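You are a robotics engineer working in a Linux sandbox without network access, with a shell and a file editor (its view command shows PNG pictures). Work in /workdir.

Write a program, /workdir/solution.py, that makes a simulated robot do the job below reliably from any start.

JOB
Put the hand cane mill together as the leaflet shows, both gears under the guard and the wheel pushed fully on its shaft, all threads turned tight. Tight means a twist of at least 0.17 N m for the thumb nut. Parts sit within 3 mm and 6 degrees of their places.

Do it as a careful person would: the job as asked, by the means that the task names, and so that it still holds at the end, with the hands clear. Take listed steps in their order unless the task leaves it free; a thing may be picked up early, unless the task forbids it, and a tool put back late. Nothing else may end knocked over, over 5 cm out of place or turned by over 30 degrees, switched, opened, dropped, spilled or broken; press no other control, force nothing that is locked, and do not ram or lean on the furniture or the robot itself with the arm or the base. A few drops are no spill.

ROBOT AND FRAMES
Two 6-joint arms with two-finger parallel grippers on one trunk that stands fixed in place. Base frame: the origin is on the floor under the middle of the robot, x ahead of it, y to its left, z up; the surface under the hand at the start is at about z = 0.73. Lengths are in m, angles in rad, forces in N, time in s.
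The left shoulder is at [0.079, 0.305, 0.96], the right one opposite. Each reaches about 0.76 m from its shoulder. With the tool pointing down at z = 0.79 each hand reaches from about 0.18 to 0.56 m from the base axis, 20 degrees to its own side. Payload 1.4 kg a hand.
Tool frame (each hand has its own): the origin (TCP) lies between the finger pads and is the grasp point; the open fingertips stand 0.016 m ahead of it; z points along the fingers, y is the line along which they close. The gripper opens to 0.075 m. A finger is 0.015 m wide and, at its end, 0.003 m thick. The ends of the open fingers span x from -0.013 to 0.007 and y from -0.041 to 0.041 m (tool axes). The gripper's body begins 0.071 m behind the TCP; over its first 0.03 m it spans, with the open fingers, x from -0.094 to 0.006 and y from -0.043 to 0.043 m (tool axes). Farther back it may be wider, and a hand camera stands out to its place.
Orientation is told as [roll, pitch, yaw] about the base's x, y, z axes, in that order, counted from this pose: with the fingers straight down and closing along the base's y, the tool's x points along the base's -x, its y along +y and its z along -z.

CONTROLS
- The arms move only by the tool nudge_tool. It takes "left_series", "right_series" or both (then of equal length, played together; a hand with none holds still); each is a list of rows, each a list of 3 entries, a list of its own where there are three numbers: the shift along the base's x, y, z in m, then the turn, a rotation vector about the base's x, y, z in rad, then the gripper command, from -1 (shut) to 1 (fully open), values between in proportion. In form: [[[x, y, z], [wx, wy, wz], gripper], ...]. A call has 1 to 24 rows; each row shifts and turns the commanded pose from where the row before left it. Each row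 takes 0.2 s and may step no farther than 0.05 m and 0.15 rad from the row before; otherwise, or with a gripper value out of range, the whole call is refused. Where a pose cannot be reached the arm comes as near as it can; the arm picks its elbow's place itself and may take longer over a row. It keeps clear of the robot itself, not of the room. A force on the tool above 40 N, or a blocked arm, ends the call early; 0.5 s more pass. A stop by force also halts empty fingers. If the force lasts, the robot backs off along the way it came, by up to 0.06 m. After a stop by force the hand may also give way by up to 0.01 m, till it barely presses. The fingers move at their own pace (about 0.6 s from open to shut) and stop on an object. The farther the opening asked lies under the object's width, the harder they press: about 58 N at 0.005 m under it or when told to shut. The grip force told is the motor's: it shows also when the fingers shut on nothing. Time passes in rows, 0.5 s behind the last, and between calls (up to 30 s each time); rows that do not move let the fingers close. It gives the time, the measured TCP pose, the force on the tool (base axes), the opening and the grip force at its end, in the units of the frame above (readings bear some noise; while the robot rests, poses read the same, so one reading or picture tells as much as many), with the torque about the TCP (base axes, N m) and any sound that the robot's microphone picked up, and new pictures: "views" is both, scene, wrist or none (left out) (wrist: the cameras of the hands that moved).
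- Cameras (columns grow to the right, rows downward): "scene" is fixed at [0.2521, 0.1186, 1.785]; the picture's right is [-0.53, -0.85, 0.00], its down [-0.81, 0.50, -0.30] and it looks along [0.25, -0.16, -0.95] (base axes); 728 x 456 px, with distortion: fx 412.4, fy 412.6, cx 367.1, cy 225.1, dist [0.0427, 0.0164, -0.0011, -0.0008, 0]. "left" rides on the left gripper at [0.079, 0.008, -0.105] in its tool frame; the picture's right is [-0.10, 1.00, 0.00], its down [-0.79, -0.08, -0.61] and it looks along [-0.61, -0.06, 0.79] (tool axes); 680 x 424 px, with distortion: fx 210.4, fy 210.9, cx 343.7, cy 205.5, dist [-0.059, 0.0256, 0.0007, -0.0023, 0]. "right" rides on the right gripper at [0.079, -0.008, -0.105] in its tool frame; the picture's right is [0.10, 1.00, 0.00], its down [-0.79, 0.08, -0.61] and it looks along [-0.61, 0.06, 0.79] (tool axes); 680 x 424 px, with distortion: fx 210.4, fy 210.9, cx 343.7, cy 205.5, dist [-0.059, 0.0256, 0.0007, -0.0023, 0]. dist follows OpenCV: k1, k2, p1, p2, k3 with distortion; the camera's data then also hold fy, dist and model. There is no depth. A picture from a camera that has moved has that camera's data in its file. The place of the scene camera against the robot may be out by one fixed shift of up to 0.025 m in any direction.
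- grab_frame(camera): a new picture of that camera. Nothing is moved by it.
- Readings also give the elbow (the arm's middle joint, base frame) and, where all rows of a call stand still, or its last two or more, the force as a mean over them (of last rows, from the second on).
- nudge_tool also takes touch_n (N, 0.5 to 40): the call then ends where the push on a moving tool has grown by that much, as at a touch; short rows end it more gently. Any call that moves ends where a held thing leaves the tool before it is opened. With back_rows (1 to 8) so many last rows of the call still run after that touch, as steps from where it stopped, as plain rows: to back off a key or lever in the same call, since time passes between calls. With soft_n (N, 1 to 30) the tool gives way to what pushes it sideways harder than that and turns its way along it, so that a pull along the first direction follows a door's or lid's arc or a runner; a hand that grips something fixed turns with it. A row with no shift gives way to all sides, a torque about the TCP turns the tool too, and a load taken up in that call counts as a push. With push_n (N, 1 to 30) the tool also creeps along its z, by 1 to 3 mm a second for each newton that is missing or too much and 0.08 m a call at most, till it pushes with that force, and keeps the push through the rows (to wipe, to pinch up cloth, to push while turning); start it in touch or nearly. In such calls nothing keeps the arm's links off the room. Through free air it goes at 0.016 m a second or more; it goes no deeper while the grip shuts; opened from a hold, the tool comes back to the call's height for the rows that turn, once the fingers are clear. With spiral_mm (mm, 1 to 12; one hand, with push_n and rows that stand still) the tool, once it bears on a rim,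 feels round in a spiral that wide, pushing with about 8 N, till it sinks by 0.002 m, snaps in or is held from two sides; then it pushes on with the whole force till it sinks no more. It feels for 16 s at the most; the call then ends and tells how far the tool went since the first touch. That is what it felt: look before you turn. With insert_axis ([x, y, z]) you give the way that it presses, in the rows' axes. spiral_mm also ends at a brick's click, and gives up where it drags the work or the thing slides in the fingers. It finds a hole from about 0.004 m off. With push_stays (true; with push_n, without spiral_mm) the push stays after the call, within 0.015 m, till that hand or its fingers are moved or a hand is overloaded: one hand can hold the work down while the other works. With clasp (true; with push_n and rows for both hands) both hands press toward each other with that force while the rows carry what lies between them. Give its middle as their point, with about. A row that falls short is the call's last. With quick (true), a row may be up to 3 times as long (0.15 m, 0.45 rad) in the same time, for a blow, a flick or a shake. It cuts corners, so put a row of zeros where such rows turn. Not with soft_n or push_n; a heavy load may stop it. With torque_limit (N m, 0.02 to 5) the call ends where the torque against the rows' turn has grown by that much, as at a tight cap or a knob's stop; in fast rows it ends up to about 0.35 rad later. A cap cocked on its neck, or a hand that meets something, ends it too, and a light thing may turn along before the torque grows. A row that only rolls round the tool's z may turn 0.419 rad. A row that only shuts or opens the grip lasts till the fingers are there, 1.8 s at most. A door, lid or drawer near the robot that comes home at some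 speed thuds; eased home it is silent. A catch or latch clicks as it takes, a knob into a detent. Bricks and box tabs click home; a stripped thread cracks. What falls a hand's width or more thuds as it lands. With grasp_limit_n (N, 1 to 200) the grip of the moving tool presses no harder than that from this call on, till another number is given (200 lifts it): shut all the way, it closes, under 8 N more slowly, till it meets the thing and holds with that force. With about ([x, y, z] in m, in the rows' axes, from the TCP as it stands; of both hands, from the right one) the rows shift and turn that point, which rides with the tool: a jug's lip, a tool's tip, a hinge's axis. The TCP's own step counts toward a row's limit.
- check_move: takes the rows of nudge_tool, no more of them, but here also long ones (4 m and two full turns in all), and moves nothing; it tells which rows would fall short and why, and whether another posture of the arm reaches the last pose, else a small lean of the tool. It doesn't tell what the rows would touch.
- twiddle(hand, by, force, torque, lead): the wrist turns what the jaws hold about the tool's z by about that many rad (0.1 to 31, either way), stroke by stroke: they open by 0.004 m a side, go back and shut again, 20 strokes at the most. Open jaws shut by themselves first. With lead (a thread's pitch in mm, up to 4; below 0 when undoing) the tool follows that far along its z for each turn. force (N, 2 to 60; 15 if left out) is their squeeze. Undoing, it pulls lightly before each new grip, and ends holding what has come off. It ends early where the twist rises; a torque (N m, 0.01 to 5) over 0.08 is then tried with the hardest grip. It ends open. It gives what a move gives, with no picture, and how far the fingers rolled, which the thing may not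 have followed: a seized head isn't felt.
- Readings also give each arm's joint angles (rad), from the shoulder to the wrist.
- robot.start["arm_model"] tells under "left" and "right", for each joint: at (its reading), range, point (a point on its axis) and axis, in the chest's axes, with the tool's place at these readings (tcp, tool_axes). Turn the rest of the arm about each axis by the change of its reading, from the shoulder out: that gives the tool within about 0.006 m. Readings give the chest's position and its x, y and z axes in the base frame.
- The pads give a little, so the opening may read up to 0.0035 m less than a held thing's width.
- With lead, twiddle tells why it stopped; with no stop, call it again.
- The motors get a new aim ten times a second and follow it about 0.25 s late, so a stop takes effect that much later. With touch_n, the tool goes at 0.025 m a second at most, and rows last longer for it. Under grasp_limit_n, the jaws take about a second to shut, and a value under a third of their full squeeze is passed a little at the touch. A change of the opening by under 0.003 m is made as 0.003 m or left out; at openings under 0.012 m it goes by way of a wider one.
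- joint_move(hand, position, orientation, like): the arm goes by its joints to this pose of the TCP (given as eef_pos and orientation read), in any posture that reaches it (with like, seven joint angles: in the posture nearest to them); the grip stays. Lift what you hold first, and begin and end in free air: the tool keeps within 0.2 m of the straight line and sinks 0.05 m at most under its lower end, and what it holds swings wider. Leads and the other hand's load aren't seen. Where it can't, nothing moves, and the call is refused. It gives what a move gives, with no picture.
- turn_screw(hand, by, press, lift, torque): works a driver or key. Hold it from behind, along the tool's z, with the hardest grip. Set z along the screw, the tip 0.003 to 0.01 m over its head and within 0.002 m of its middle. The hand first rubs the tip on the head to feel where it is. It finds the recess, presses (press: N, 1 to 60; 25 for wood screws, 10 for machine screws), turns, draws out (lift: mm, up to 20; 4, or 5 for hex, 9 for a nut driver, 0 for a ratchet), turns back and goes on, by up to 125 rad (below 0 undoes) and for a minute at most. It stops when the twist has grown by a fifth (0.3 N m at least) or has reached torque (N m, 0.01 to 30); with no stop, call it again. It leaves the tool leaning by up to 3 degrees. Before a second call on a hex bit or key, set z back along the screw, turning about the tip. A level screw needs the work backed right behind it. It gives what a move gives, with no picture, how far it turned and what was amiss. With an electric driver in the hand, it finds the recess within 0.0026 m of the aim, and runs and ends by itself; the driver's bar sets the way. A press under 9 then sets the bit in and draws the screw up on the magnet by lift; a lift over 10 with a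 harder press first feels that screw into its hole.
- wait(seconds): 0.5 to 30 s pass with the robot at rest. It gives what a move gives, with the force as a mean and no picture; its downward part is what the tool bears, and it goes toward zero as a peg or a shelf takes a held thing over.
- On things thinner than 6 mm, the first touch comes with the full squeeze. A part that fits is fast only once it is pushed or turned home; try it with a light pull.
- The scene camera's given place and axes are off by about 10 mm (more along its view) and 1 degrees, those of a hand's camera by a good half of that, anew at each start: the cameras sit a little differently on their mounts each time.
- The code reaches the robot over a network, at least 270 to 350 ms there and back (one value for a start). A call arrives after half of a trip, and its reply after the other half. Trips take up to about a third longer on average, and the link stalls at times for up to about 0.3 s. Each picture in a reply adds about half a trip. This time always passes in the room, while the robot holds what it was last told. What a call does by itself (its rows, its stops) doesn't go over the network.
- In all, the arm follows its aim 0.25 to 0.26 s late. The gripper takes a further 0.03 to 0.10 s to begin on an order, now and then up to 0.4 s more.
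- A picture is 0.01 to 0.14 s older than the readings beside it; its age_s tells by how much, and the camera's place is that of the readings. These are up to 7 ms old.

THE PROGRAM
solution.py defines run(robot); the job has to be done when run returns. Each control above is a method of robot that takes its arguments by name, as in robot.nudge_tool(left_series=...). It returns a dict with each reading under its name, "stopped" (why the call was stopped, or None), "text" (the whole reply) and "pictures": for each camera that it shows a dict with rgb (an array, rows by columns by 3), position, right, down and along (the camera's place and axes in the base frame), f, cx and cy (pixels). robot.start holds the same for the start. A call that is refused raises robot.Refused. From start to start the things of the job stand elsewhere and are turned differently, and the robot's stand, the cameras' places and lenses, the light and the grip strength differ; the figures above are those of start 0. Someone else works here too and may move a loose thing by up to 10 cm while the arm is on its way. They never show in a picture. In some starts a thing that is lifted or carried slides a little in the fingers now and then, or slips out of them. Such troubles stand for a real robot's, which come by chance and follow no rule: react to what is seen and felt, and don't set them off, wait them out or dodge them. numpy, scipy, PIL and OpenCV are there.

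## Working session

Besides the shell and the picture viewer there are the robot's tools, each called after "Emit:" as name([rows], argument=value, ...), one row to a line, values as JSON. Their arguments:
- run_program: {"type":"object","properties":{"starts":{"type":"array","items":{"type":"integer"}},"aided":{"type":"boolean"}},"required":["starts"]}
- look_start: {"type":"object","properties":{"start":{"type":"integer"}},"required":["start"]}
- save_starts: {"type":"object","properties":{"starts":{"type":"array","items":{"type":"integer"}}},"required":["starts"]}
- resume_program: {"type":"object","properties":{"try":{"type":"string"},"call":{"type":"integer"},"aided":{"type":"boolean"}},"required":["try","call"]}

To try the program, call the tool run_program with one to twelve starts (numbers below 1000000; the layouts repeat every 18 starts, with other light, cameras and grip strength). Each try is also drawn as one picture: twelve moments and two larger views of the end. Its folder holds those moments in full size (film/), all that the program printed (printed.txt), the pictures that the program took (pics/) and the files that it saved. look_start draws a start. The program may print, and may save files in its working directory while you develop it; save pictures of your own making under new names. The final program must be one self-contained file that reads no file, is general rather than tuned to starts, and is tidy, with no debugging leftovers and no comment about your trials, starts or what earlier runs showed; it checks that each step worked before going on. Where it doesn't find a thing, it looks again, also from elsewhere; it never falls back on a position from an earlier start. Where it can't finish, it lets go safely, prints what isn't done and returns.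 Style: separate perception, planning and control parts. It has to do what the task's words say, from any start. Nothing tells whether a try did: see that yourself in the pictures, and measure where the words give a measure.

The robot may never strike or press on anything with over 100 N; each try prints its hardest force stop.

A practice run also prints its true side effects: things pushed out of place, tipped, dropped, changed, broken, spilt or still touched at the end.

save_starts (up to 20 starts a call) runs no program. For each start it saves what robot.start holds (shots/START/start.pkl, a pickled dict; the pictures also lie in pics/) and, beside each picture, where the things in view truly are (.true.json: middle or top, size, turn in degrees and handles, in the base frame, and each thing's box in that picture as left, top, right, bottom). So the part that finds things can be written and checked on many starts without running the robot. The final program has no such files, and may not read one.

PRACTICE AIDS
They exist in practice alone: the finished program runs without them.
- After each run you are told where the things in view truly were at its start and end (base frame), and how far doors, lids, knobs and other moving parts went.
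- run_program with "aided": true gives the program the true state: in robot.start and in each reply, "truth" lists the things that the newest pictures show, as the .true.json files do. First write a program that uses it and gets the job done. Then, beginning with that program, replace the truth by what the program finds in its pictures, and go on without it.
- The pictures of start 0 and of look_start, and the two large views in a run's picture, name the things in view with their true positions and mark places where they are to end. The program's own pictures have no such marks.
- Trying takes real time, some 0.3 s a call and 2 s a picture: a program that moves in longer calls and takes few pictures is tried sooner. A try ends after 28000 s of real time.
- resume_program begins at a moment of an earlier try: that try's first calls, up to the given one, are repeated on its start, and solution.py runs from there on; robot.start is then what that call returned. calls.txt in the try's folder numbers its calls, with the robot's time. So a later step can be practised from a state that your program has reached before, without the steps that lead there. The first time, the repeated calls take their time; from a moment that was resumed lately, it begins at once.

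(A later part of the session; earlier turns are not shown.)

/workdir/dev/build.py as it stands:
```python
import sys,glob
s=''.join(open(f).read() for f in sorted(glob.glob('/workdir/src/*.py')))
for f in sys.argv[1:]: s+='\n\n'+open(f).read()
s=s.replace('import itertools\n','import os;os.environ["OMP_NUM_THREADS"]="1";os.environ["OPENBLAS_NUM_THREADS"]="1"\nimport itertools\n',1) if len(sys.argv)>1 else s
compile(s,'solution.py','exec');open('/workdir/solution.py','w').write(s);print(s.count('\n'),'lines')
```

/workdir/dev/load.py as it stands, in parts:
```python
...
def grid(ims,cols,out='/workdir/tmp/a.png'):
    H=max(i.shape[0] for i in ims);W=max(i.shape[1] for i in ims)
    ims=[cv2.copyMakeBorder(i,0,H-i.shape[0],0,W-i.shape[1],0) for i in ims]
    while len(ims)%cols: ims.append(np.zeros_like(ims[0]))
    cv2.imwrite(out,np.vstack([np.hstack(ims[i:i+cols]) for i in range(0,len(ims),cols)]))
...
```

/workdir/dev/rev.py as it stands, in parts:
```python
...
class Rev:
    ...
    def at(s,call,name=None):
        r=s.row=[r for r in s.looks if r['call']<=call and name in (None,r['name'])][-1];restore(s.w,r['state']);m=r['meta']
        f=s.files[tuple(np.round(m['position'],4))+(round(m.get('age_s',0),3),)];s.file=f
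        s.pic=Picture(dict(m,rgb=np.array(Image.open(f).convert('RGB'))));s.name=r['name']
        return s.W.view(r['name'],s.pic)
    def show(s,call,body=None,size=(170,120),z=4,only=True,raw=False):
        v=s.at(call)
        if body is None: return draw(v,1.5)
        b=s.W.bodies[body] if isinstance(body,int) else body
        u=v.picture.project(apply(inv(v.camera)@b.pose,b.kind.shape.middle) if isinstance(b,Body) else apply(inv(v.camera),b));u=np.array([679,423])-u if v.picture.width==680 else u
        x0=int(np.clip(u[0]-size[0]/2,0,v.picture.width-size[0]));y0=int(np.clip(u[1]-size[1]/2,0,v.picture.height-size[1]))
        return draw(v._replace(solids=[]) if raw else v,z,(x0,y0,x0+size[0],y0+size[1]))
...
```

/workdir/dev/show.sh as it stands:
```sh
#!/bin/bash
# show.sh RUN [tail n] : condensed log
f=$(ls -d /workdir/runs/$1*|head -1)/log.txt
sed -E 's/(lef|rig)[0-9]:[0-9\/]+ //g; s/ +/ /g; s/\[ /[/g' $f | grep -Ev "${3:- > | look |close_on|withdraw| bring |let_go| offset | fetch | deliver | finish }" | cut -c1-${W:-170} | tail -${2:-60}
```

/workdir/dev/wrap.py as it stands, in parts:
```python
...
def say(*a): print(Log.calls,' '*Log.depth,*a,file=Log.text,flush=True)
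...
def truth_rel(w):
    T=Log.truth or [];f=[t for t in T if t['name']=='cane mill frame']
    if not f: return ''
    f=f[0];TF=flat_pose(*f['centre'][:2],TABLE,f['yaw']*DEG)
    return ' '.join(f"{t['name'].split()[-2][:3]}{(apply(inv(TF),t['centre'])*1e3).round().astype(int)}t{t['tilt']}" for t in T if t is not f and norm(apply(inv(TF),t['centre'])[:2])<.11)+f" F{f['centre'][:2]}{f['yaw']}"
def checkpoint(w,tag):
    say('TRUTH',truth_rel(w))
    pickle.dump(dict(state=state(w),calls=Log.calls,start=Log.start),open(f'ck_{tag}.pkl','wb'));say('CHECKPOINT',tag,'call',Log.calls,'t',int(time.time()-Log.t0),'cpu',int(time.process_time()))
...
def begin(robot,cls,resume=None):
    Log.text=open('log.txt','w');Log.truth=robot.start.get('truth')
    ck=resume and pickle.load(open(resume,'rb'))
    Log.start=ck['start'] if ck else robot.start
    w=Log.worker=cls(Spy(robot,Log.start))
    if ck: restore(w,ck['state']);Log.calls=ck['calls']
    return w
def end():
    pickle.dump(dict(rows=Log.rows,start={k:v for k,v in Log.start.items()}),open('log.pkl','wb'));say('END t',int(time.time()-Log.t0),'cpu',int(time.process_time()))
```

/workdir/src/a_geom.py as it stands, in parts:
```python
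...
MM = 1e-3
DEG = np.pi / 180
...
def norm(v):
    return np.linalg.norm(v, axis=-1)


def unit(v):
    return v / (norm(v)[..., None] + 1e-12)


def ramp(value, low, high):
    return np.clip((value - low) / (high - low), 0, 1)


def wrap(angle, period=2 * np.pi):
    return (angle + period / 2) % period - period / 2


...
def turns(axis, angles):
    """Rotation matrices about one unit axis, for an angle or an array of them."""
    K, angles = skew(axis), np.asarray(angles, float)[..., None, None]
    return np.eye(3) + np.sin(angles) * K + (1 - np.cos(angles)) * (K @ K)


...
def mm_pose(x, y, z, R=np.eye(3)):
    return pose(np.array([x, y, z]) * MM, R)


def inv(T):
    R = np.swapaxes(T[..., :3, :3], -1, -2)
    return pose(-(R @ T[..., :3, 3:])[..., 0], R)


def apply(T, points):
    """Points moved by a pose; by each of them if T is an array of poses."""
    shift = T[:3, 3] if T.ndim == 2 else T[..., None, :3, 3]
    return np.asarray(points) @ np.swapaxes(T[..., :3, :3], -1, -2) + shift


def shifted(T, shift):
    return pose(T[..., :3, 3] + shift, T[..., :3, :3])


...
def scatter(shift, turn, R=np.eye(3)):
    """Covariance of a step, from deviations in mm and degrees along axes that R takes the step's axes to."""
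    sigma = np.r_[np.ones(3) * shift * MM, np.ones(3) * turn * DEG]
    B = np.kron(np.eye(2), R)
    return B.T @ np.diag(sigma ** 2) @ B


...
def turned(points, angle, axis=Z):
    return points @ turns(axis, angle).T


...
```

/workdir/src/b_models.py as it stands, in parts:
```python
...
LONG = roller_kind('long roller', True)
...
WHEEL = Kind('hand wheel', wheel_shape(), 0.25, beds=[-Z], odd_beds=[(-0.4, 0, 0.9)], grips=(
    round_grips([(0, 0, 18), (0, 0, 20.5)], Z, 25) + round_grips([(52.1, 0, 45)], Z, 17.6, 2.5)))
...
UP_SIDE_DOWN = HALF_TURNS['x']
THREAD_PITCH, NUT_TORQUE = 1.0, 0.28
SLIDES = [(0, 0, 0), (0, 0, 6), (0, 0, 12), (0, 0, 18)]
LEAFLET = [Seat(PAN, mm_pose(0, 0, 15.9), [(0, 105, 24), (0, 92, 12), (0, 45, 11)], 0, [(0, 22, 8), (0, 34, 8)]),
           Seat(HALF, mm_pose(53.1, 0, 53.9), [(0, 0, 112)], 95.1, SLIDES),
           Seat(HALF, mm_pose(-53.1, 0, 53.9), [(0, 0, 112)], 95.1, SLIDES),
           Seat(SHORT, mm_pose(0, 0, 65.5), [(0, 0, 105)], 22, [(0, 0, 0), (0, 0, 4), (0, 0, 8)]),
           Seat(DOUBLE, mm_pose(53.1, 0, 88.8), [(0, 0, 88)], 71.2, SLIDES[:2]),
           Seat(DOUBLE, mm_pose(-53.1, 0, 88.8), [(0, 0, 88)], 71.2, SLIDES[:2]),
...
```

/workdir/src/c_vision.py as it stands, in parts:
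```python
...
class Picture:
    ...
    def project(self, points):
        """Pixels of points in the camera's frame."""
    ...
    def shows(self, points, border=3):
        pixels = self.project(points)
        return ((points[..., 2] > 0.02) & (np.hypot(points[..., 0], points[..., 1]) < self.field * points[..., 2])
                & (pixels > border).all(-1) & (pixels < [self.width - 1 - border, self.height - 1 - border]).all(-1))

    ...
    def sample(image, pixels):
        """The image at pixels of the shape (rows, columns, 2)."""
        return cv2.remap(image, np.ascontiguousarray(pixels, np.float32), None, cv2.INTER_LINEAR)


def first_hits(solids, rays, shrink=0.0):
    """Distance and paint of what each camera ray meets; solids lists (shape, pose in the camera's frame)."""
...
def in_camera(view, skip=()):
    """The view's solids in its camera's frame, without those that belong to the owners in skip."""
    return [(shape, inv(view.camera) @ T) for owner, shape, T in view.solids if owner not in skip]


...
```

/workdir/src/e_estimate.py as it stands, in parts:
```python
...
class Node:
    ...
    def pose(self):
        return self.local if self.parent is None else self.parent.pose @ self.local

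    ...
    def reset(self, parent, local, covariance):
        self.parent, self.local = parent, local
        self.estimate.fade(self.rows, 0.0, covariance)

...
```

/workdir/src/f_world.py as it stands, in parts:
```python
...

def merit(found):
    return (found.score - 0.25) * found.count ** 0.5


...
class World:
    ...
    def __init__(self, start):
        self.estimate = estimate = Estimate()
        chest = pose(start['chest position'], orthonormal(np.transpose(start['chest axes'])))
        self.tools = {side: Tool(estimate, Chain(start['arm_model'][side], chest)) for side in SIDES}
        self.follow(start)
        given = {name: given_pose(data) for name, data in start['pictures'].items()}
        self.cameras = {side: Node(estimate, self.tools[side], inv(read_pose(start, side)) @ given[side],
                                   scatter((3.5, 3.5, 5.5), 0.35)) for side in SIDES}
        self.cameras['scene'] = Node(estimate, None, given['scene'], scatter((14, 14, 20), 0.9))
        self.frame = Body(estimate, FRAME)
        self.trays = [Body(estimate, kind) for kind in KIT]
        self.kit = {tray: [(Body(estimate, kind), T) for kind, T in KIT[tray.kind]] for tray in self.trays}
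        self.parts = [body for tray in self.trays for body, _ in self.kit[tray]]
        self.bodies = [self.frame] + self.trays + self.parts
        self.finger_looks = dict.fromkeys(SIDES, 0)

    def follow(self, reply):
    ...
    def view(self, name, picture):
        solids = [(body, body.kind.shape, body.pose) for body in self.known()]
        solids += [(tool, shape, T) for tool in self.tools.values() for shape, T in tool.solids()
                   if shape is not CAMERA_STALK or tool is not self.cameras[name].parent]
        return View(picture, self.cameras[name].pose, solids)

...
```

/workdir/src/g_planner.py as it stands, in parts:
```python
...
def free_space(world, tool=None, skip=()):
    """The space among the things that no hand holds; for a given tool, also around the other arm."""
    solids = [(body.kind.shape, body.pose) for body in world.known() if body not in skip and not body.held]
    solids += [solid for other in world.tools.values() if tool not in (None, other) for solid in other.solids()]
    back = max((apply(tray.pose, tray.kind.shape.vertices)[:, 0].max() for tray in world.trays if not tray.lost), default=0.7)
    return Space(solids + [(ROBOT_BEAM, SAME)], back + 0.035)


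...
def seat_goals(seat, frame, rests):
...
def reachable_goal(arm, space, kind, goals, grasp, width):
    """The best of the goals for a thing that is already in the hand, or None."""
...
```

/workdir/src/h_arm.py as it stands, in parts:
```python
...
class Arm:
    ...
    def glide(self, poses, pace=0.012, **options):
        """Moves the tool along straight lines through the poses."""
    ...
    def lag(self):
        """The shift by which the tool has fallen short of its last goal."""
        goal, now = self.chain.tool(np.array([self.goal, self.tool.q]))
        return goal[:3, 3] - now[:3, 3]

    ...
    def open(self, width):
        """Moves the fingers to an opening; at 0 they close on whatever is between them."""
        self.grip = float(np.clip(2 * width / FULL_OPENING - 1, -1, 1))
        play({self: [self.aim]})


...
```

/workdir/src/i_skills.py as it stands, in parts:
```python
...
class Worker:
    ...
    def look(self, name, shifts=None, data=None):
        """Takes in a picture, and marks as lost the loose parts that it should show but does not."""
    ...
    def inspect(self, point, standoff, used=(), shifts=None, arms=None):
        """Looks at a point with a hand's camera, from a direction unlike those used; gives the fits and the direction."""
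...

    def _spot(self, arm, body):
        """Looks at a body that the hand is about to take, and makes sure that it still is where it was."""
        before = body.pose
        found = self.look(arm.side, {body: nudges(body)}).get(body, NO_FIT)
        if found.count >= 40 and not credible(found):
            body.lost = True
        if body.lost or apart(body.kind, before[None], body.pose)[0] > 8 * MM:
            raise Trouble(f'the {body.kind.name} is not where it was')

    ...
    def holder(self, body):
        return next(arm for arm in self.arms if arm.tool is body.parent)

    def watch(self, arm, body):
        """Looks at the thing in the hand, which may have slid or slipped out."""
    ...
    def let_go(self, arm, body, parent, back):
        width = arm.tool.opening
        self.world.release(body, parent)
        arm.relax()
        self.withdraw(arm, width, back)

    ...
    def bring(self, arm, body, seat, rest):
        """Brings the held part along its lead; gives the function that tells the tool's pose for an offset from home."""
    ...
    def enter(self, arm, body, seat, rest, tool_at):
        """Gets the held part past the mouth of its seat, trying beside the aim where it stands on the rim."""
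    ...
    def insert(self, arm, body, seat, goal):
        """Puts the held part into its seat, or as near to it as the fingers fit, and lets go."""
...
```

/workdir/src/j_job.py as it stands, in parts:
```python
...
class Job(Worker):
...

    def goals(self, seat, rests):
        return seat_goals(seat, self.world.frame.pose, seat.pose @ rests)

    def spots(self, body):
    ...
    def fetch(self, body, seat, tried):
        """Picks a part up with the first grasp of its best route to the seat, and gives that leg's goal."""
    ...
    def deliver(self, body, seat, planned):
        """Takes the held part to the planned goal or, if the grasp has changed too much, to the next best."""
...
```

View /workdir/tmp/a.png

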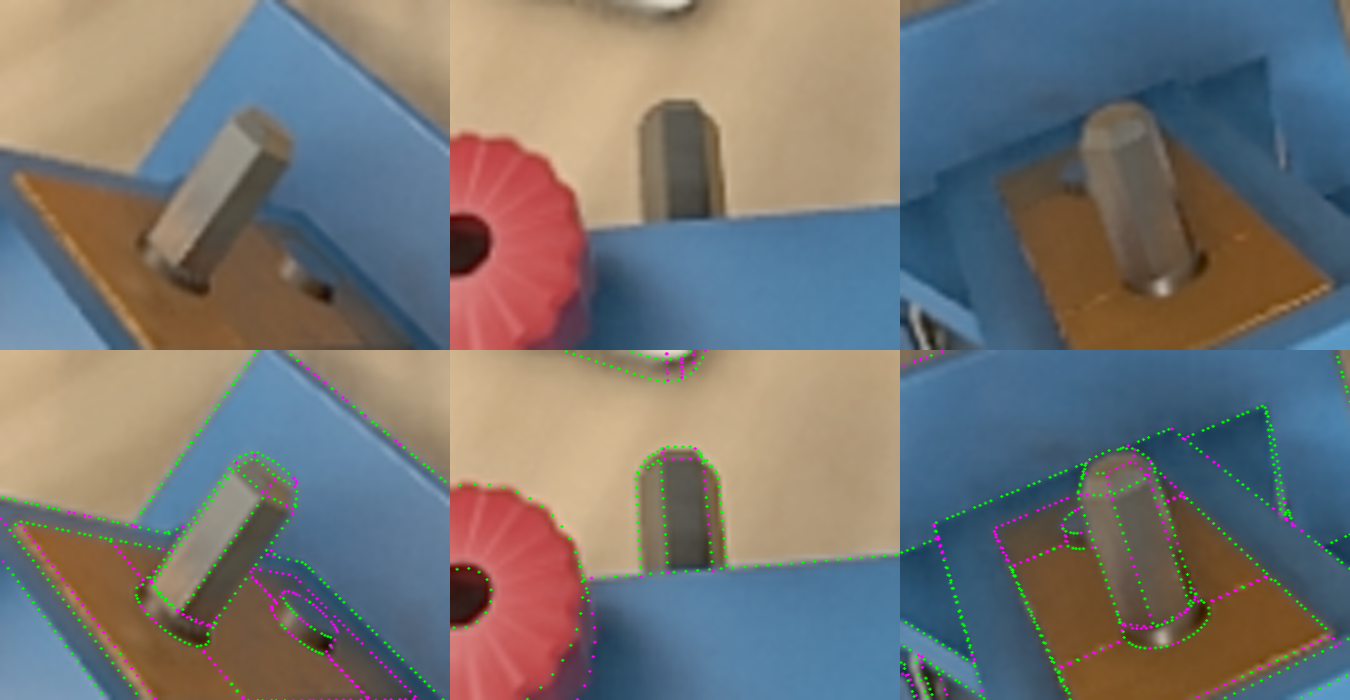

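```bash
cd /workdir && cat > tmp/hex.py <<'E'
exec(open('/workdir/dev/rev.py').read())
R=Rev('015_start3')
def crease_contrast(view, shaft):
    """How clear an edge the view shows along the shaft's hexagon end, for each of 30 turns of its six creases."""
    angles = np.arange(180) * 2 * DEG
    outward, T = np.c_[0 * angles, np.cos(angles), np.sin(angles)], inv(view.camera) @ shaft.pose
    points = apply(T, (7 * outward[:, None] + np.arange(72, 91, 2)[:, None] * X) * MM)
    rays = unit(points).reshape(-1, 3)
    clear = (first_hits(in_camera(view, [shaft]), rays)[0] > norm(points).ravel()).reshape(180, -1) & view.picture.shows(points)
    facing = ramp(-(outward @ T[:3, :3].T * unit(points[:, 0])).sum(1), 0.6, 0.8)
    pixels = view.picture.project(points)
    across = unit(pixels[:, -1] - pixels[:, 0]) @ np.array([[0, 1.0], [-1.0, 0]])
    slope = sum(view.picture.sample(image, pixels) * across[:, k, None, None]
                for k, image in enumerate((view.picture.slope_x, view.picture.slope_y)))
    return (facing * norm((slope * clear[..., None]).mean(1))).reshape(6, 30).sum(0) / (facing.reshape(6, 30).sum(0) + 0.2)
tot=0
for r in R.looks[-3:]:
    v=R.at(r['call']);b=R.W.bodies[15]
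    c=crease_contrast(v,b);tot=tot+c;print(r['call'],np.round(c*1e3).astype(int),c.argmax()*2)
print(tot.argmax()*2)
E
python tmp/hex.py; ls runs/015_start3/pics | wc -l; grep -n "wheel\|whe17\|han17" runs/015_start3/log.txt | cut -c1-60 | tail -5; grep -n "han17" runs/012_start3/log.txt | sed -E 's/^([0-9]+):([0-9]+).*(han17:[0-9\/]+).*/\2 \3/' | sort -t/ -k2 -n -r | head -5
```

```text
1212 [151 137 112  83  57  35  20  10   5   3   4   4   4   4   5   5   6   6   6   6   5   7  12  23  41  65  93 120 144 155] 58
1214 [66 66 61 53 43 31 21 13  9  7  5  5  5  5  5  6  6  9 10 11 11 11 11 11 15 23 34 45 54 61] 2
1216 [11 11 10  8  6  5  4  3  3  4  5  5  6  6  6  7  8  8  9  9  9  9  8  8  8  9 10 11 12 12] 58
0
140
384:1198      look left fra0:70/176 rig2:65/120 fee10:73/84 
390:1204     look left fra0:72/172 rig2:65/110 top16:59/54 f
398:1208     look left fra0:70/195 rig2:68/156 top16:62/72 f
410:1214   look right rig2:67/434 fra0:73/71 top16:72/132 lo
413:1216   look right fra0:68/185 rig2:80/297 lon15:62/85 to
647 han17:72/529
634 han17:72/516
638 han17:71/469
485 han17:72/462
479 han17:72/460
```

```bash
cd /workdir && cat > tmp/wh.py <<'E'
exec(open('/workdir/dev/rev.py').read())
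R=Rev('012_start3');ims=[]
for c in (647,634,485):
    R.at(c);b=R.W.bodies[17];p=apply(b.pose,np.array([0,0,20])*MM)
    ims.append(R.show(c,p,(64,50),7,raw=True));ims.append(R.show(c,p,(64,50),7))
grid(ims[::2]+ims[1::2],3)
E
python tmp/wh.py
```

```text
(no output)
```

View /workdir/tmp/a.png

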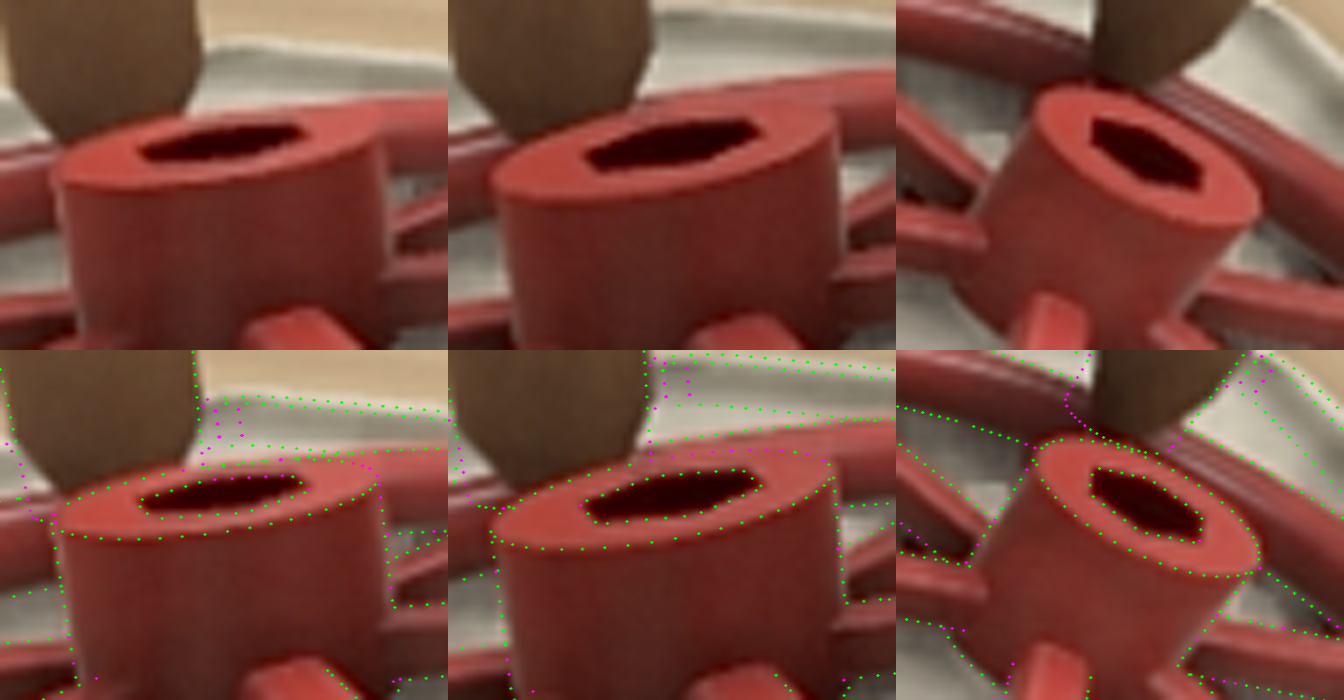

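```bash
cd /workdir && python - <<'E'
import sys;sys.path.insert(0,'/workdir/dev');from ed import *
sub('f_world.py','''def merit(found):''','''def crease_contrast(view, shaft):
    """How clear an edge the view shows along the roller's hexagon end, for each of 30 turns of its six creases."""
    picture, angles = view.picture, np.arange(180) * 2 * DEG
    outward, T = np.c_[0 * angles, np.cos(angles), np.sin(angles)], inv(view.camera) @ shaft.pose
    points = apply(T, (7 * outward[:, None] + np.arange(72, 91, 2)[:, None] * X) * MM)
    hidden = first_hits(in_camera(view, [shaft]), unit(points).reshape(-1, 3))[0].reshape(180, -1) < norm(points)
    facing = ramp(-(outward @ T[:3, :3].T * unit(points[:, 0])).sum(1), 0.6, 0.8)
    pixels = picture.project(points)
    along = unit(pixels[:, -1] - pixels[:, 0])[:, :, None, None]
    slope = picture.sample(picture.slope_y, pixels) * along[:, 0] - picture.sample(picture.slope_x, pixels) * along[:, 1]
    contrast = facing * norm((slope * (picture.shows(points) & ~hidden)[..., None]).mean(1))
    return contrast.reshape(6, 30).sum(0) / (facing.reshape(6, 30).sum(0) + 0.2)


def merit(found):''')
sub('f_world.py','''        self.bodies = [self.frame] + self.trays + self.parts
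''','''        self.bodies = [self.frame] + self.trays + self.parts
        self.shaft = next(body for body in self.parts if body.kind is LONG)
''')
sub('b_models.py','''THREAD_PITCH, NUT_TORQUE''','''ON_SHAFT = mm_pose(68, 0, 0, np.c_[Y, Z, X]) @ pose(R=turns(Z, np.arange(6) * 60 * DEG))
THREAD_PITCH, NUT_TORQUE''')
sub('i_skills.py','''    def _spot(self, arm, body):''','''    def read_shaft(self):
        """Finds how the long roller's hexagon end is turned."""
        world, shaft, used, contrast = self.world, self.world.shaft, [], 0
        for _ in range(3):
            used.append(self.inspect(apply(shaft.pose, 85 * MM * X), 0.07, used)[1])
            contrast = contrast + crease_contrast(world.view(*self.shots[-1][:2]), shaft)
            if len(used) > 1 and contrast.max() > 4 * np.median(contrast):
                break
        say('SPIN', contrast.argmax() * 2, contrast * 1e3)
        spin = pose(R=turns(X, wrap(contrast.argmax() * 2 * DEG, 60 * DEG)))
        shaft.reset(world.frame, shaft.local @ spin, scatter(0.3, (1, 0.1, 0.1)))

    def _spot(self, arm, body):''')
sub('j_job.py','''    def goals(self, seat, rests):
        return seat_goals(seat, self.world.frame.pose, seat.pose @ rests)
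''','''    def goals(self, seat, twins):
        """The ways into a seat. The wheel's hole has to line up with the flats of its shaft."""
        rests = self.world.shaft.local @ ON_SHAFT if seat.kind is WHEEL else seat.pose @ twins
        return seat_goals(seat, self.world.frame.pose, rests)
''')
E
cat > dev/ex10.py <<'E'
RESUME='/workdir/runs/015_start3/ck_14.pkl'
def run(robot):
    w=begin(robot,Job,RESUME);W=w.world;seat=LEAFLET[14];body=W.parts[-1]
    try:
        w.read_shaft()
        for k in range(3):
            goal=w.fetch(body,seat,[])
            if goal.rest is not None: break
            w.deliver(body,seat,[goal])
        checkpoint(w,'held');arm=w.holder(body)
        goal=reachable_goal(arm,free_space(W,arm.tool),WHEEL,[goal]+w.goals(seat,None),inv(body.local),arm.held_width)
        tool_at=w.bring(arm,body,seat,goal.rest)
        pickle.dump(goal.rest,open('rest.pkl','wb'));checkpoint(w,'brought')
        back=W.frame.pose[:3,0]
        start,left=w.enter(arm,body,seat,goal.rest,tool_at)
        checkpoint(w,'entered')
        for k in range(1,12):
            arm.glide([shifted(start,-k*3*MM*back)],pace=.005);w.watch(arm,body)
            say('DEPTH',(inv(W.frame.pose)@body.pose)[:3,3]*1e3,(inv(W.frame.pose)@body.pose)[:3,2]*100,truth_rel(w)[-150:])
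            if arm.lag()@-back>9*MM: break
        checkpoint(w,'pushed')
        w.let_go(arm,body,W.frame,back);w.look(arm.side,{body:[scatter(3,5)]});checkpoint(w,15)
    except Exception as e: say(traceback.format_exc());print('failed',e);checkpoint(w,'fail')
    finally: end()
E
sed -i 's/)\[:2\])<.11)/)[:2])<.125)/' dev/wrap.py; python dev/build.py dev/wrap.py dev/ex10.py; ls runs | tail -3; tail -3 runs/015_start3/calls.txt | cut -c1-150
```

```text
2527 lines
013_start3
014_start3
015_start3
1214 2783.2 s grab_frame
1215 2786.6 s nudge_tool
1216 2786.9 s grab_frame
```

Emit:
resume_program(try="015_start3", call=1208, aided=true)

```text
start 3: the program ran to its end; ended at 2886 s after 68 calls; force stops 0; side effects: none; picture: runs/016_start3/film.png
truly, at the start (base frame, m): cane mill frame middle [0.525, 0.016, 0.809], turned 70.0 degrees; juice pan middle [0.685, 0.405, 0.746], turned -90.0 degrees; half bearing middle [0.509, 0.172, 0.742], turned -93.0 degrees; double bearing middle [0.492, 0.305, 0.759], turned -90.0 degrees; half bearing middle [0.492, 0.37, 0.748], turned -90.0 degrees; half bearing middle [0.47, -0.202, 0.748], turned -86.0 degrees; double bearing middle [0.474, -0.266, 0.759], turned -86.0 degrees; half bearing middle [0.479, -0.331, 0.748], turned -86.0 degrees; short roller middle [0.571, 0.386, 0.767], turned 180.0 degrees; long roller middle [0.555, -0.288, 0.767], turned -176.0 degrees; gear guard middle [0.7, 0.268, 0.808], turned -90.0 degrees; mill top plate middle [0.676, -0.372, 0.747], turned 4.0 degrees; hand wheel middle [0.67, -0.229, 0.765], turned 64.0 degrees; feed chute middle [0.658, 0.207, 0.752], turned 105.0 degrees; thumb nut middle [0.492, 0.435, 0.749], turned -90.0 degrees;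 thumb nut middle [0.484, -0.396, 0.749], turned -86.0 degrees
truly, at the end (base frame, m): cane mill frame middle [0.338, -0.005, 0.809], turned -61.0 degrees; juice pan middle [0.338, -0.007, 0.756], turned -61.0 degrees; double bearing middle [0.313, 0.042, 0.819], turned -61.0 degrees; half bearing middle [0.364, -0.051, 0.784], turned -61.0 degrees; double bearing middle [0.364, -0.051, 0.819], turned -61.0 degrees; half bearing middle [0.364, -0.051, 0.854], turned -61.0 degrees; short roller middle [0.336, 0.002, 0.796], turned 29.0 degrees; long roller middle [0.342, -0.01, 0.842], turned -151.0 degrees; gear guard middle [0.301, 0.062, 0.818], turned -61.0 degrees; mill top plate middle [0.338, -0.005, 0.878], turned 119.0 degrees; hand wheel middle [0.385, -0.088, 0.842], turned 29.0 degrees; feed chute middle [0.285, -0.034, 0.785], turned -61.0 degrees; thumb nut middle [0.292, 0.03, 0.888], turned 67.0 degrees; thumb nut middle [0.385, -0.04, 0.888], turned -150.0 degrees; second mill tray middle [0.59, -0.293, 0.749], turned -86.0 degrees; first mill tray middle [0.605, 0.34, 0.749], turned -90.0 degrees
```

```bash
cd /workdir; W=230 dev/show.sh 016 110 'zzz' | sed -E 's/TRUTH.*(han\[[^]]*\]t[0-9]*).*/TRUTH \1/' | cut -c1-200
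```

```text
1208 read_shaft
1208 inspect [380.7 -71.8 842.3] 0.07 
1209 > l 17 p [273.5 435.3 971.3] lag [-1.4 -3. -1.3] [0.4 0.7 0.1] F [-0.6 -0.6 -0.8] w 74.5
1210 > r 1 p [271.4 -433.1 968.9] lag [0.4 0.5 1.2] [-0.2 -0.1 -0.2] F [-0.3 0.1 -0.3] w 74.5
1211 > r 16 p [386.4 -109.3 901.7] lag [1.1 -0.1 -0.7] [0.2 0.3 -0.5] F [-1.7 0.3 0.5] w 74.5
1212 look right fra0:69/187 lon15:73/111 top16:71/289 sho7:38/50 jui8:72/60 fee10:73/145 dou12:37/50 hal13:44/53 gea9:76/28 dou4:63/23 hal11:29/30 thu14:73/82
1212 inspect [380.7 -71.8 842.3] 0.07 
1213 > r 16 p [379.5 -72.1 913.6] lag [1.3 0.3 -1.3] [-0.4 -0.2 -0.5] F [-1.9 -0.7 0.4] w 74.5
1214 look right fra0:76/72 top16:71/143 fee10:75/138 lon15:69/43 han17:62/46 thu14:70/89
1214 SPIN 58 [192.4 172.5 140.6 108.3 76.5 46.7 23.9 11.9 11.5 14.9 16.8 17.2 17. 16.5 16.1 16. 15.9 17. 17.1 16.1 15.8 19.6 30.1 46.3 69. 99.4 131.2 160.4 182.8 195.8]
1214 fetch hand_wheel17 hand wheel 
1214 route R 0.8
1214 pick hand_wheel17 right w25 g[-2. 3.5 25. ] z[33 -58 -74] seat
1214 close_on hand_wheel17 right w25 g[-2. 3.5 25. ] z[33 -58 -74] seat
1215 > r 1 p [379.6 -72.3 914.3] lag [1. -0. -1.2] [-0.3 -0. -0.6] F [0.4 -0.4 0.5] w 45.6
1216 > r 16 p [669.3 -215.4 801.8] lag [1.6 0.2 -1.3] [-0.1 -0.3 -0. ] F [-2.9 -1. -0.4] w 45.6
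1217 look right *han17:74/601
1218 > r 5 p [670.1 -214.7 802.2] lag [0.8 -0.5 -1.7] [-0.3 0.1 -0.3] F [0.1 0. 0.7] w 45.6
1219 > r 5 p [671.5 -215.5 800.4] lag [-0.6 0.4 0.1] [0.2 -0.2 -0. ] F [-3.1 -0.1 0.4] w 45.6
1220 > r 5 p [669.8 -214.8 779.1] lag [1.1 -0.3 1.4] [0.3 -0.5 -0. ] F [-3.3 -0.8 0.7] w 45.6
1221 look right *han17:70/536
1222 > r 3 p [670.9 -215.9 763.9] lag [0. 0.8 -1.5] [0.1 -0.1 0. ] F [-2.1 0.1 1.5] w 45.6
1223 look right *han17:68/478
1224 > r 5 p [671.4 -215.2 759.4] lag [-0.4 0.2 1. ] [0.1 -0.2 0.1] F [-2.9 0.1 1.2] w 45.6
1225 > r 5 p [670.5 -214.9 759.3] lag [0.4 -0.2 1.1] [0.1 0.2 0. ] F [1.1 1.4 0. ] w 45.6
1226 > r 5 p [672.2 -215.2 761.8] lag [-1.2 0.2 -1.3] [0.1 0.3 0.1] F [-0.4 0.6 0.8] w 45.6
1227 > r 1 p [672.1 -215.5 761.5] lag [-0. 0.3 0.2] [0. 0. 0.] F [0. -0.5 0.1] w 22.7
1228 > r 7 p [669.7 -215.8 769.4] lag [2.4 0.3 4.2] [0. -0.4 -0. ] F [4.5 0.6 -3.7] w 22.7
1229 > r 6 p [672.6 -215. 799.8] lag [-0.5 -0.5 1.7] [0. -0.1 -0.1] F [1.1 0.1 -3.1] w 22.7
1230 look right *han17:73/474
1230 TRUTH jui[2 -1 26]t0 hal[53 0 54]t0 dou[53 0 89]t0 hal[53 0 124]t180 lon[6 1 112]t90 gea[-77 0 88]t0 top[0 0 148]t0 fee[0 -60 55]t1 thu[-53 -23 158]t0 thu[53 24 158]t0 F[0.338, -0.005]-61.0
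1230 CHECKPOINT held call 1230 t 370 cpu 7
1230 bring right hand_wheel17 hand wheel 
1231 > r 21 p [406.1 -118.2 842.2] lag [-0.9 1.2 2.2] [0.7 0.4 -0.6] F [2.2 0.5 -2. ] w 22.7
1232 look right fra0:64/189 jui8:70/99 dou12:62/44 lon15:50/49 hal13:57/92 top16:69/117 thu14:73/112 fee10:63/70 *han17:72/475
1233 > r 5 p [404.8 -118. 843.8] lag [0.4 1. 0.6] [0.5 0.4 -0.4] F [-0.2 -0.8 -1.9] w 22.7
1234 > r 5 p [405.1 -117.2 843.7] lag [0.1 0.2 0.7] [0.5 -0.1 0. ] F [-1.2 0.9 -1. ] w 22.7
1234 TRUTH jui[2 -1 26]t0 dou[-53 1 89]t0 hal[53 0 54]t0 dou[53 0 89]t0 hal[53 0 124]t180 sho[-6 1 66]t90 lon[6 1 112]t90 gea[-77 0 88]t0 top[0 0 148]t0 fee[0 -60 55]t1 thu[-53 -23 158]t0 thu[53 24 15
1234 CHECKPOINT brought call 1234 t 378 cpu 8
1234 enter right hand_wheel17 hand wheel 
1235 > r 5 p [398.5 -107.3 841.9] lag [0.5 1.1 2.5] [0.2 -0.1 -0.1] F [2.3 -1. -3.6] w 22.7
1236 > r 5 p [399.8 -106.2 844.6] lag [-0.9 0. -0.2] [0. 0. -0.] F [1.7 -0.9 -4. ] w 22.7
1237 > r 5 p [398.3 -105.9 844.7] lag [0.6 -0.3 -0.2] [-0.1 0.1 0.1] F [3. -0.5 -3.4] w 22.7
1238 > r 5 p [398.2 -106.4 844.5] lag [0.7 0.2 -0. ] [-0.2 0.1 0.1] F [2.4 0.5 -3.3] w 22.7
1239 look right fra0:62/175 sho7:72/52 jui8:62/98 lon15:64/31 top16:71/163 dou12:33/20 hal13:53/54 hal11:47/23 thu14:74/111 fee10:70/130 *han17:71/481
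1240 > r 5 p [400.2 -105.9 845.8] lag [-1.3 -0.1 -1.4] [-0. -0.2 -0.1] F [1.5 -0.6 -3.5] w 22.7
1241 > r 5 p [398.7 -105.8 844. ] lag [0.3 -0.3 0.4] [-0.1 0.2 0. ] F [1.8 0. -3.8] w 22.7
1242 > r 5 p [398.4 -105.9 844.5] lag [0.6 -0.2 -0.1] [-0.1 0. -0. ] F [3.3 -0.6 -4.1] w 22.7
1243 > r 5 p [398.1 -106.1 843.8] lag [0.9 -0. 0.5] [-0.1 -0.2 0. ] F [1.2 -0.8 -3. ] w 22.7
1244 look right fra0:58/176 sho7:69/52 jui8:68/97 lon15:70/31 top16:71/166 hal13:56/50 hal11:51/26 thu14:75/108 fee10:68/135 *han17:71/480
1245 > r 5 p [398.8 -106.2 845.1] lag [0.2 0.1 -0.8] [0. -0.1 0. ] F [0.3 1.2 -2.8] w 22.7
1246 > r 5 p [399.3 -106.1 844.7] lag [-0.3 0.1 -0.4] [-0. -0.1 0. ] F [1.5 -1. -3.3] w 22.7
1247 > r 5 p [398.8 -105.9 844.4] lag [0.2 -0.1 -0.1] [-0. 0. 0.1] F [2.3 -0.9 -3.2] w 22.7
1248 look right fra0:58/175 sho7:67/53 jui8:63/95 lon15:69/30 top16:73/164 dou12:34/20 hal13:53/51 hal11:51/25 thu14:73/112 fee10:72/131 *han17:71/478
1249 > r 2 p [395.9 -102.4 844.1] lag [0.9 0.3 0.2] [-0. -0.1 0.1] F [2. -1.3 -3.1] w 22.7
1250 > r 2 p [394.2 -98. 844.7] lag [0.3 -0.2 -0.4] [-0.2 -0.1 0.2] F [1.7 -1. -3.1] w 22.7
1250 TRUTH han[117 0 111]t90
1250 CHECKPOINT entered call 1250 t 397 cpu 10
1251 > r 2 p [392.6 -95.8 845. ] lag [0.4 0.1 -0.7] [-0.2 -0. 0.2] F [2.5 -1.4 -4.3] w 22.7
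1252 look right fra0:55/163 sho7:65/44 lon15:70/36 jui8:62/81 top16:73/170 fee10:70/183 dou12:44/29 thu14:76/98 *han17:70/475
1252 DEPTH [85.3 0.3 112.9] [100. -0.3 0.2] 6 1 112]t90 gea[-77 0 88]t0 top[0 0 148]t0 han[114 0 112]t90 fee[0 -60 55]t1 thu[-53 -23 158]t0 thu[53 24 158]t0 F[0.338, -0.005]-61.0
1253 > r 2 p [391.4 -92.1 845.1] lag [0. -1. -0.8] [-0.3 0.1 -0.1] F [2. -0.1 -2.8] w 22.7
1254 look right fra0:60/162 sho7:60/30 lon15:74/46 jui8:63/84 top16:72/175 fee10:73/191 dou12:43/26 thu14:73/89 *han17:70/476
1254 DEPTH [81.4 1.1 112.7] [100. 0.4 0.3] 6 1 112]t90 gea[-77 0 88]t0 top[0 0 148]t0 han[110 1 112]t90 fee[0 -60 55]t1 thu[-53 -23 158]t0 thu[53 24 158]t0 F[0.338, -0.005]-61.0
1255 > r 2 p [390. -90.6 844.9] lag [-0. 0.2 -0.6] [-0.4 0.2 -0.1] F [2.2 -0.5 -3.3] w 22.7
1256 look right fra0:62/150 sho7:61/31 lon15:72/45 jui8:67/79 fee10:72/199 top16:72/177 dou12:41/24 thu14:72/83 dou4:77/20 *han17:69/477
1256 DEPTH [79.6 0.7 112.6] [100. 0.3 0.3] 6 1 112]t90 gea[-77 0 88]t0 top[0 0 148]t0 han[108 1 112]t90 fee[0 -60 55]t1 thu[-53 -23 158]t0 thu[53 24 158]t0 F[0.338, -0.005]-61.0
1257 > r 2 p [388.6 -88.1 845.1] lag [-0.1 0.2 -0.8] [-0.3 0. -0.1] F [1.5 -0.8 -3.1] w 22.7
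1258 look right fra0:59/150 sho7:65/35 lon15:71/46 top16:72/181 jui8:61/83 fee10:72/214 dou12:41/30 hal13:49/25 thu14:75/79 dou4:71/24 *han17:69/476
1258 DEPTH [76.7 0.9 112.9] [100. 0.4 0.2] 6 1 112]t90 gea[-77 0 88]t0 top[0 0 148]t0 han[106 1 111]t90 fee[0 -60 55]t1 thu[-53 -23 158]t0 thu[53 24 158]t0 F[0.338, -0.005]-61.0
1259 > r 2 p [386.9 -84.6 845.3] lag [0. -0.6 -1. ] [-0.5 0.1 -0.1] F [1.7 -1. -2.8] w 22.7
1260 look right fra0:61/148 top16:73/193 sho7:54/36 lon15:71/41 jui8:64/78 fee10:72/230 dou12:41/33 hal13:54/40 thu14:70/69 dou4:64/26 *han17:68/479
1260 DEPTH [72.8 1. 113.1] [100. 0.4 -0. ] 6 1 112]t90 gea[-77 0 88]t0 top[0 0 148]t0 han[101 1 112]t90 fee[0 -60 55]t2 thu[-53 -23 158]t0 thu[53 24 158]t0 F[0.338, -0.005]-61.0
1261 > r 2 p [385.7 -82.8 845.8] lag [-0.3 0.1 -1.5] [-0.5 0.1 -0.1] F [2.2 0.1 -2.7] w 22.7
1262 look right fra0:60/148 top16:73/208 sho7:50/24 lon15:67/41 jui8:63/75 fee10:74/240 dou12:33/35 hal13:48/47 thu14:79/64 dou4:67/27 *han17:67/479
1262 DEPTH [70.5 0.8 113.4] [100. 0.5 -0.1] 6 1 112]t90 gea[-77 0 88]t0 top[0 0 148]t0 han[99 1 112]t90 fee[0 -60 55]t2 thu[-53 -23 158]t0 thu[53 24 158]t0 F[0.338, -0.005]-61.0
1263 > r 2 p [384.5 -80.2 845.2] lag [-0.5 0.2 -0.9] [-0.4 0.1 -0. ] F [2.5 -1.8 -3.6] w 22.7
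1264 look right fra0:63/145 top16:69/214 sho7:51/24 lon15:70/52 jui8:66/75 fee10:74/247 dou12:28/35 hal13:22/45 thu14:72/68 dou4:59/29 *han17:67/465
1264 DEPTH [67.8 1.2 113. ] [100. 0.4 0.1] 6 1 112]t90 gea[-77 0 88]t0 top[0 0 148]t0 han[97 1 112]t90 fee[0 -60 55]t2 thu[-53 -23 158]t0 thu[53 24 158]t0 F[0.338, -0.005]-61.0
1265 > r 2 p [383.5 -78.4 845.2] lag [-1. 0.9 -0.9] [-0.1 0.5 -0. ] F [2.1 -4.9 -1.5] w 22.7
1266 look right fra0:59/147 top16:68/219 sho7:51/27 lon15:68/68 jui8:63/76 fee10:73/246 dou12:23/27 hal13:22/42 thu14:73/70 dou4:52/27 *han17:67/465
1266 DEPTH [66.2 1.3 112.6] [100. 0.3 0.8] 6 1 112]t90 gea[-77 0 88]t0 top[0 0 148]t0 han[95 1 112]t90 fee[0 -60 55]t2 thu[-53 -23 158]t0 thu[53 24 158]t0 F[0.338, -0.005]-61.0
1267 > r 2 p [382.8 -77.8 844.7] lag [-1.8 2.9 -0.4] [-0.2 0.6 0.2] F [-0.1 -11.6 -0.1] w 22.7
1268 look right fra0:58/148 top16:70/219 sho7:56/27 lon15:74/69 jui8:61/79 fee10:71/247 dou12:27/26 hal13:20/42 thu14:73/69 dou4:52/28 *han17:67/467
1268 DEPTH [65.8 1.4 112.3] [100. -0.1 0.9] 6 1 112]t90 gea[-77 0 88]t0 top[0 0 148]t0 han[95 1 112]t90 fee[0 -60 55]t2 thu[-53 -23 158]t0 thu[53 24 158]t0 F[0.338, -0.005]-61.0
1269 > r 2 p [382.8 -77.4 844.8] lag [-3.3 5. -0.5] [-0.1 0.6 0.5] F [3.3 -18.6 2.3] w 22.7
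1270 look right fra0:60/143 top16:68/219 sho7:59/28 lon15:70/71 jui8:69/78 fee10:72/247 dou12:19/25 hal13:14/38 thu14:77/70 dou4:52/27 *han17:66/467
1270 DEPTH [65.5 1.6 112.3] [100. -0.5 1. ] 6 1 112]t90 gea[-77 0 88]t0 top[0 0 148]t0 han[95 1 112]t90 fee[0 -60 55]t2 thu[-53 -23 158]t0 thu[53 24 158]t0 F[0.338, -0.005]-61.0
1271 > r 2 p [382.6 -77. 845.1] lag [-4.6 7.2 -0.7] [0.3 1. 0.7] F [3.7 -23.5 3.1] w 22.7
1272 look right fra0:57/147 top16:69/218 sho7:44/25 lon15:67/73 jui8:63/80 fee10:74/249 dou12:25/25 hal13:14/40 thu14:71/75 dou4:51/27 *han17:66/464
1272 DEPTH [65.3 1.7 112.4] [100. -0.8 1.6] 6 1 112]t90 gea[-77 0 88]t0 top[0 0 148]t0 han[95 1 112]t90 fee[0 -60 55]t2 thu[-53 -23 158]t0 thu[53 24 158]t0 F[0.338, -0.005]-61.0
1272 TRUTH han[95 1 112]t90
1272 CHECKPOINT pushed call 1272 t 439 cpu 17
1272 let_go right hand_wheel17 frame0 [502.6 -864.5 -1.1]
1273 > r 3 p [384.5 -79.6 845.7] lag [-1.3 1.8 -0.6] [0. 0.2 0.1] F [1.8 -9.9 2.4] w 22.7
1273 withdraw right 0.0227 [502.6 -864.5 -1.1]
1274 > r 1 p [384.9 -81.2 845.3] lag [-1.7 3.4 -0.2] [0. 0.1 0.4] F [-1. -0.4 0.7] w 36.7
1275 > r 7 p [386.3 -111.3 867.6] lag [-1.7 -1.7 0.3] [-0. 0.1 0.1] F [-0.2 0.2 -1.5] w 36.7
1276 look right fra0:55/169 top16:62/192 sho7:59/25 lon15:63/63 jui8:58/70 fee10:70/247 dou12:15/28 hal13:11/35 thu14:69/61 dou4:65/23 *han17:65/442
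1276 TRUTH han[95 1 112]t90
1276 CHECKPOINT 15 call 1276 t 446 cpu 18
1276 END t 446 cpu 18
```

View /workdir/runs/016_start3/film.png

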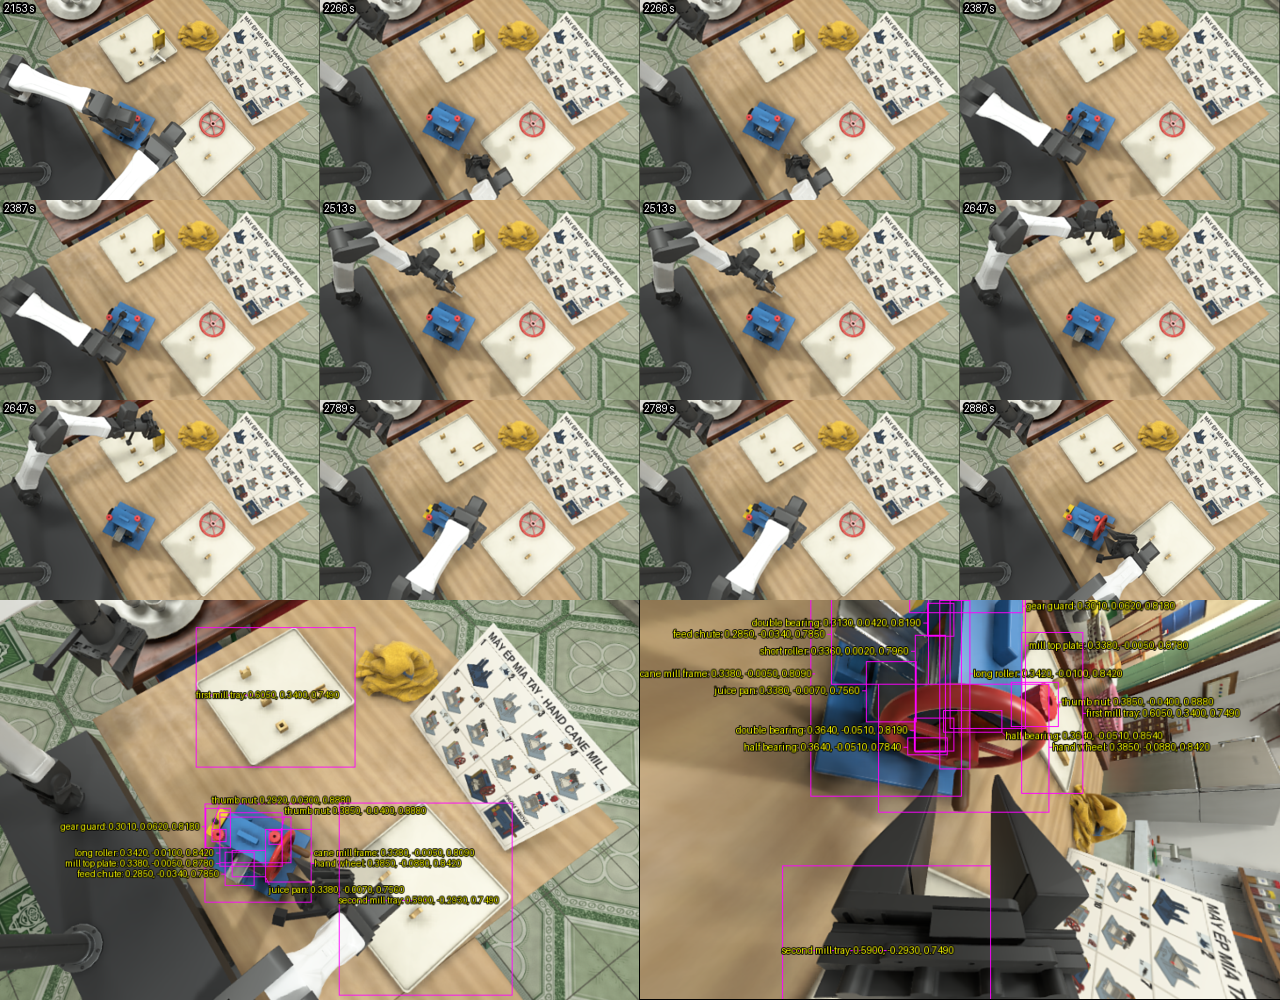

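```bash
cd /workdir && python - <<'E'
import json,glob
d=json.load(open(glob.glob('shots/3/pics/*scene*.true.json')[0]))
print(d.keys());
for t in d['things']:
    if t['name'] in('hand wheel','long roller','short roller','thumb nut','cane mill frame','juice pan'): print(t)
print({k:v for k,v in d.items() if k!='things'})
E
ls runs/016_start3 runs/016_start3/film | head -40; grep -h TRUTH runs/016_start3/log.txt | head -1; cat runs/016_start3/printed.txt
```

```text
dict_keys(['time_s', 'things'])
{'name': 'cane mill frame', 'centre': [0.525, 0.016, 0.809], 'size': [0.2, 0.17, 0.159], 'yaw': 70.0, 'tilt': 0, 'foot_top_z': [0.73, 0.889], 'box': [314, 180, 411, 283]}
{'name': 'juice pan', 'centre': [0.685, 0.405, 0.746], 'size': [0.085, 0.1, 0.02], 'yaw': -90.0, 'tilt': 0, 'foot_top_z': [0.736, 0.756], 'box': [300, 46, 352, 92]}
{'name': 'short roller', 'centre': [0.571, 0.386, 0.767], 'size': [0.044, 0.044, 0.148], 'yaw': 180.0, 'tilt': 90, 'foot_top_z': [0.742, 0.792], 'box': [264, 63, 309, 118]}
{'name': 'long roller', 'centre': [0.555, -0.288, 0.767], 'size': [0.044, 0.044, 0.175], 'yaw': -176.0, 'tilt': 90, 'foot_top_z': [0.742, 0.792], 'box': [422, 296, 492, 375]}
{'name': 'hand wheel', 'centre': [0.67, -0.229, 0.765], 'size': [0.124, 0.121, 0.058], 'yaw': 64.0, 'tilt': 0, 'foot_top_z': [0.736, 0.794], 'box': [454, 250, 513, 314]}
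{'name': 'thumb nut', 'centre': [0.492, 0.435, 0.749], 'size': [0.025, 0.025, 0.027], 'yaw': -90.0, 'tilt': 0, 'foot_top_z': [0.736, 0.763], 'box': [245, 92, 257, 105]}
{'name': 'thumb nut', 'centre': [0.484, -0.396, 0.749], 'size': [0.025, 0.025, 0.027], 'yaw': -86.0, 'tilt': 0, 'foot_top_z': [0.736, 0.763], 'box': [457, 401, 472, 415]}
{'time_s': 0.0}
runs/016_start3:
calls.txt
ck_15.pkl
ck_brought.pkl
ck_entered.pkl
ck_held.pkl
ck_pushed.pkl
film
film.png
log.pkl
log.txt
pics
printed.txt
rest.pkl
solution.py

runs/016_start3/film:
00_2153s.png
01_2266s.png
02_2266s.png
03_2387s.png
04_2387s.png
05_2513s.png
06_2513s.png
07_2647s.png
08_2647s.png
09_2789s.png
10_2789s.png
11_2886s.png
1230  TRUTH jui[ 2 -1 26]t0 hal[53  0 54]t0 dou[53  0 89]t0 hal[ 53   0 124]t180 lon[  6   1 112]t90 gea[-77   0  88]t0 top[  0   0 148]t0 fee[  0 -60  55]t1 thu[-53 -23 158]t0 thu[ 53  24 158]t0 F[0.338, -0.005]-61.0
```

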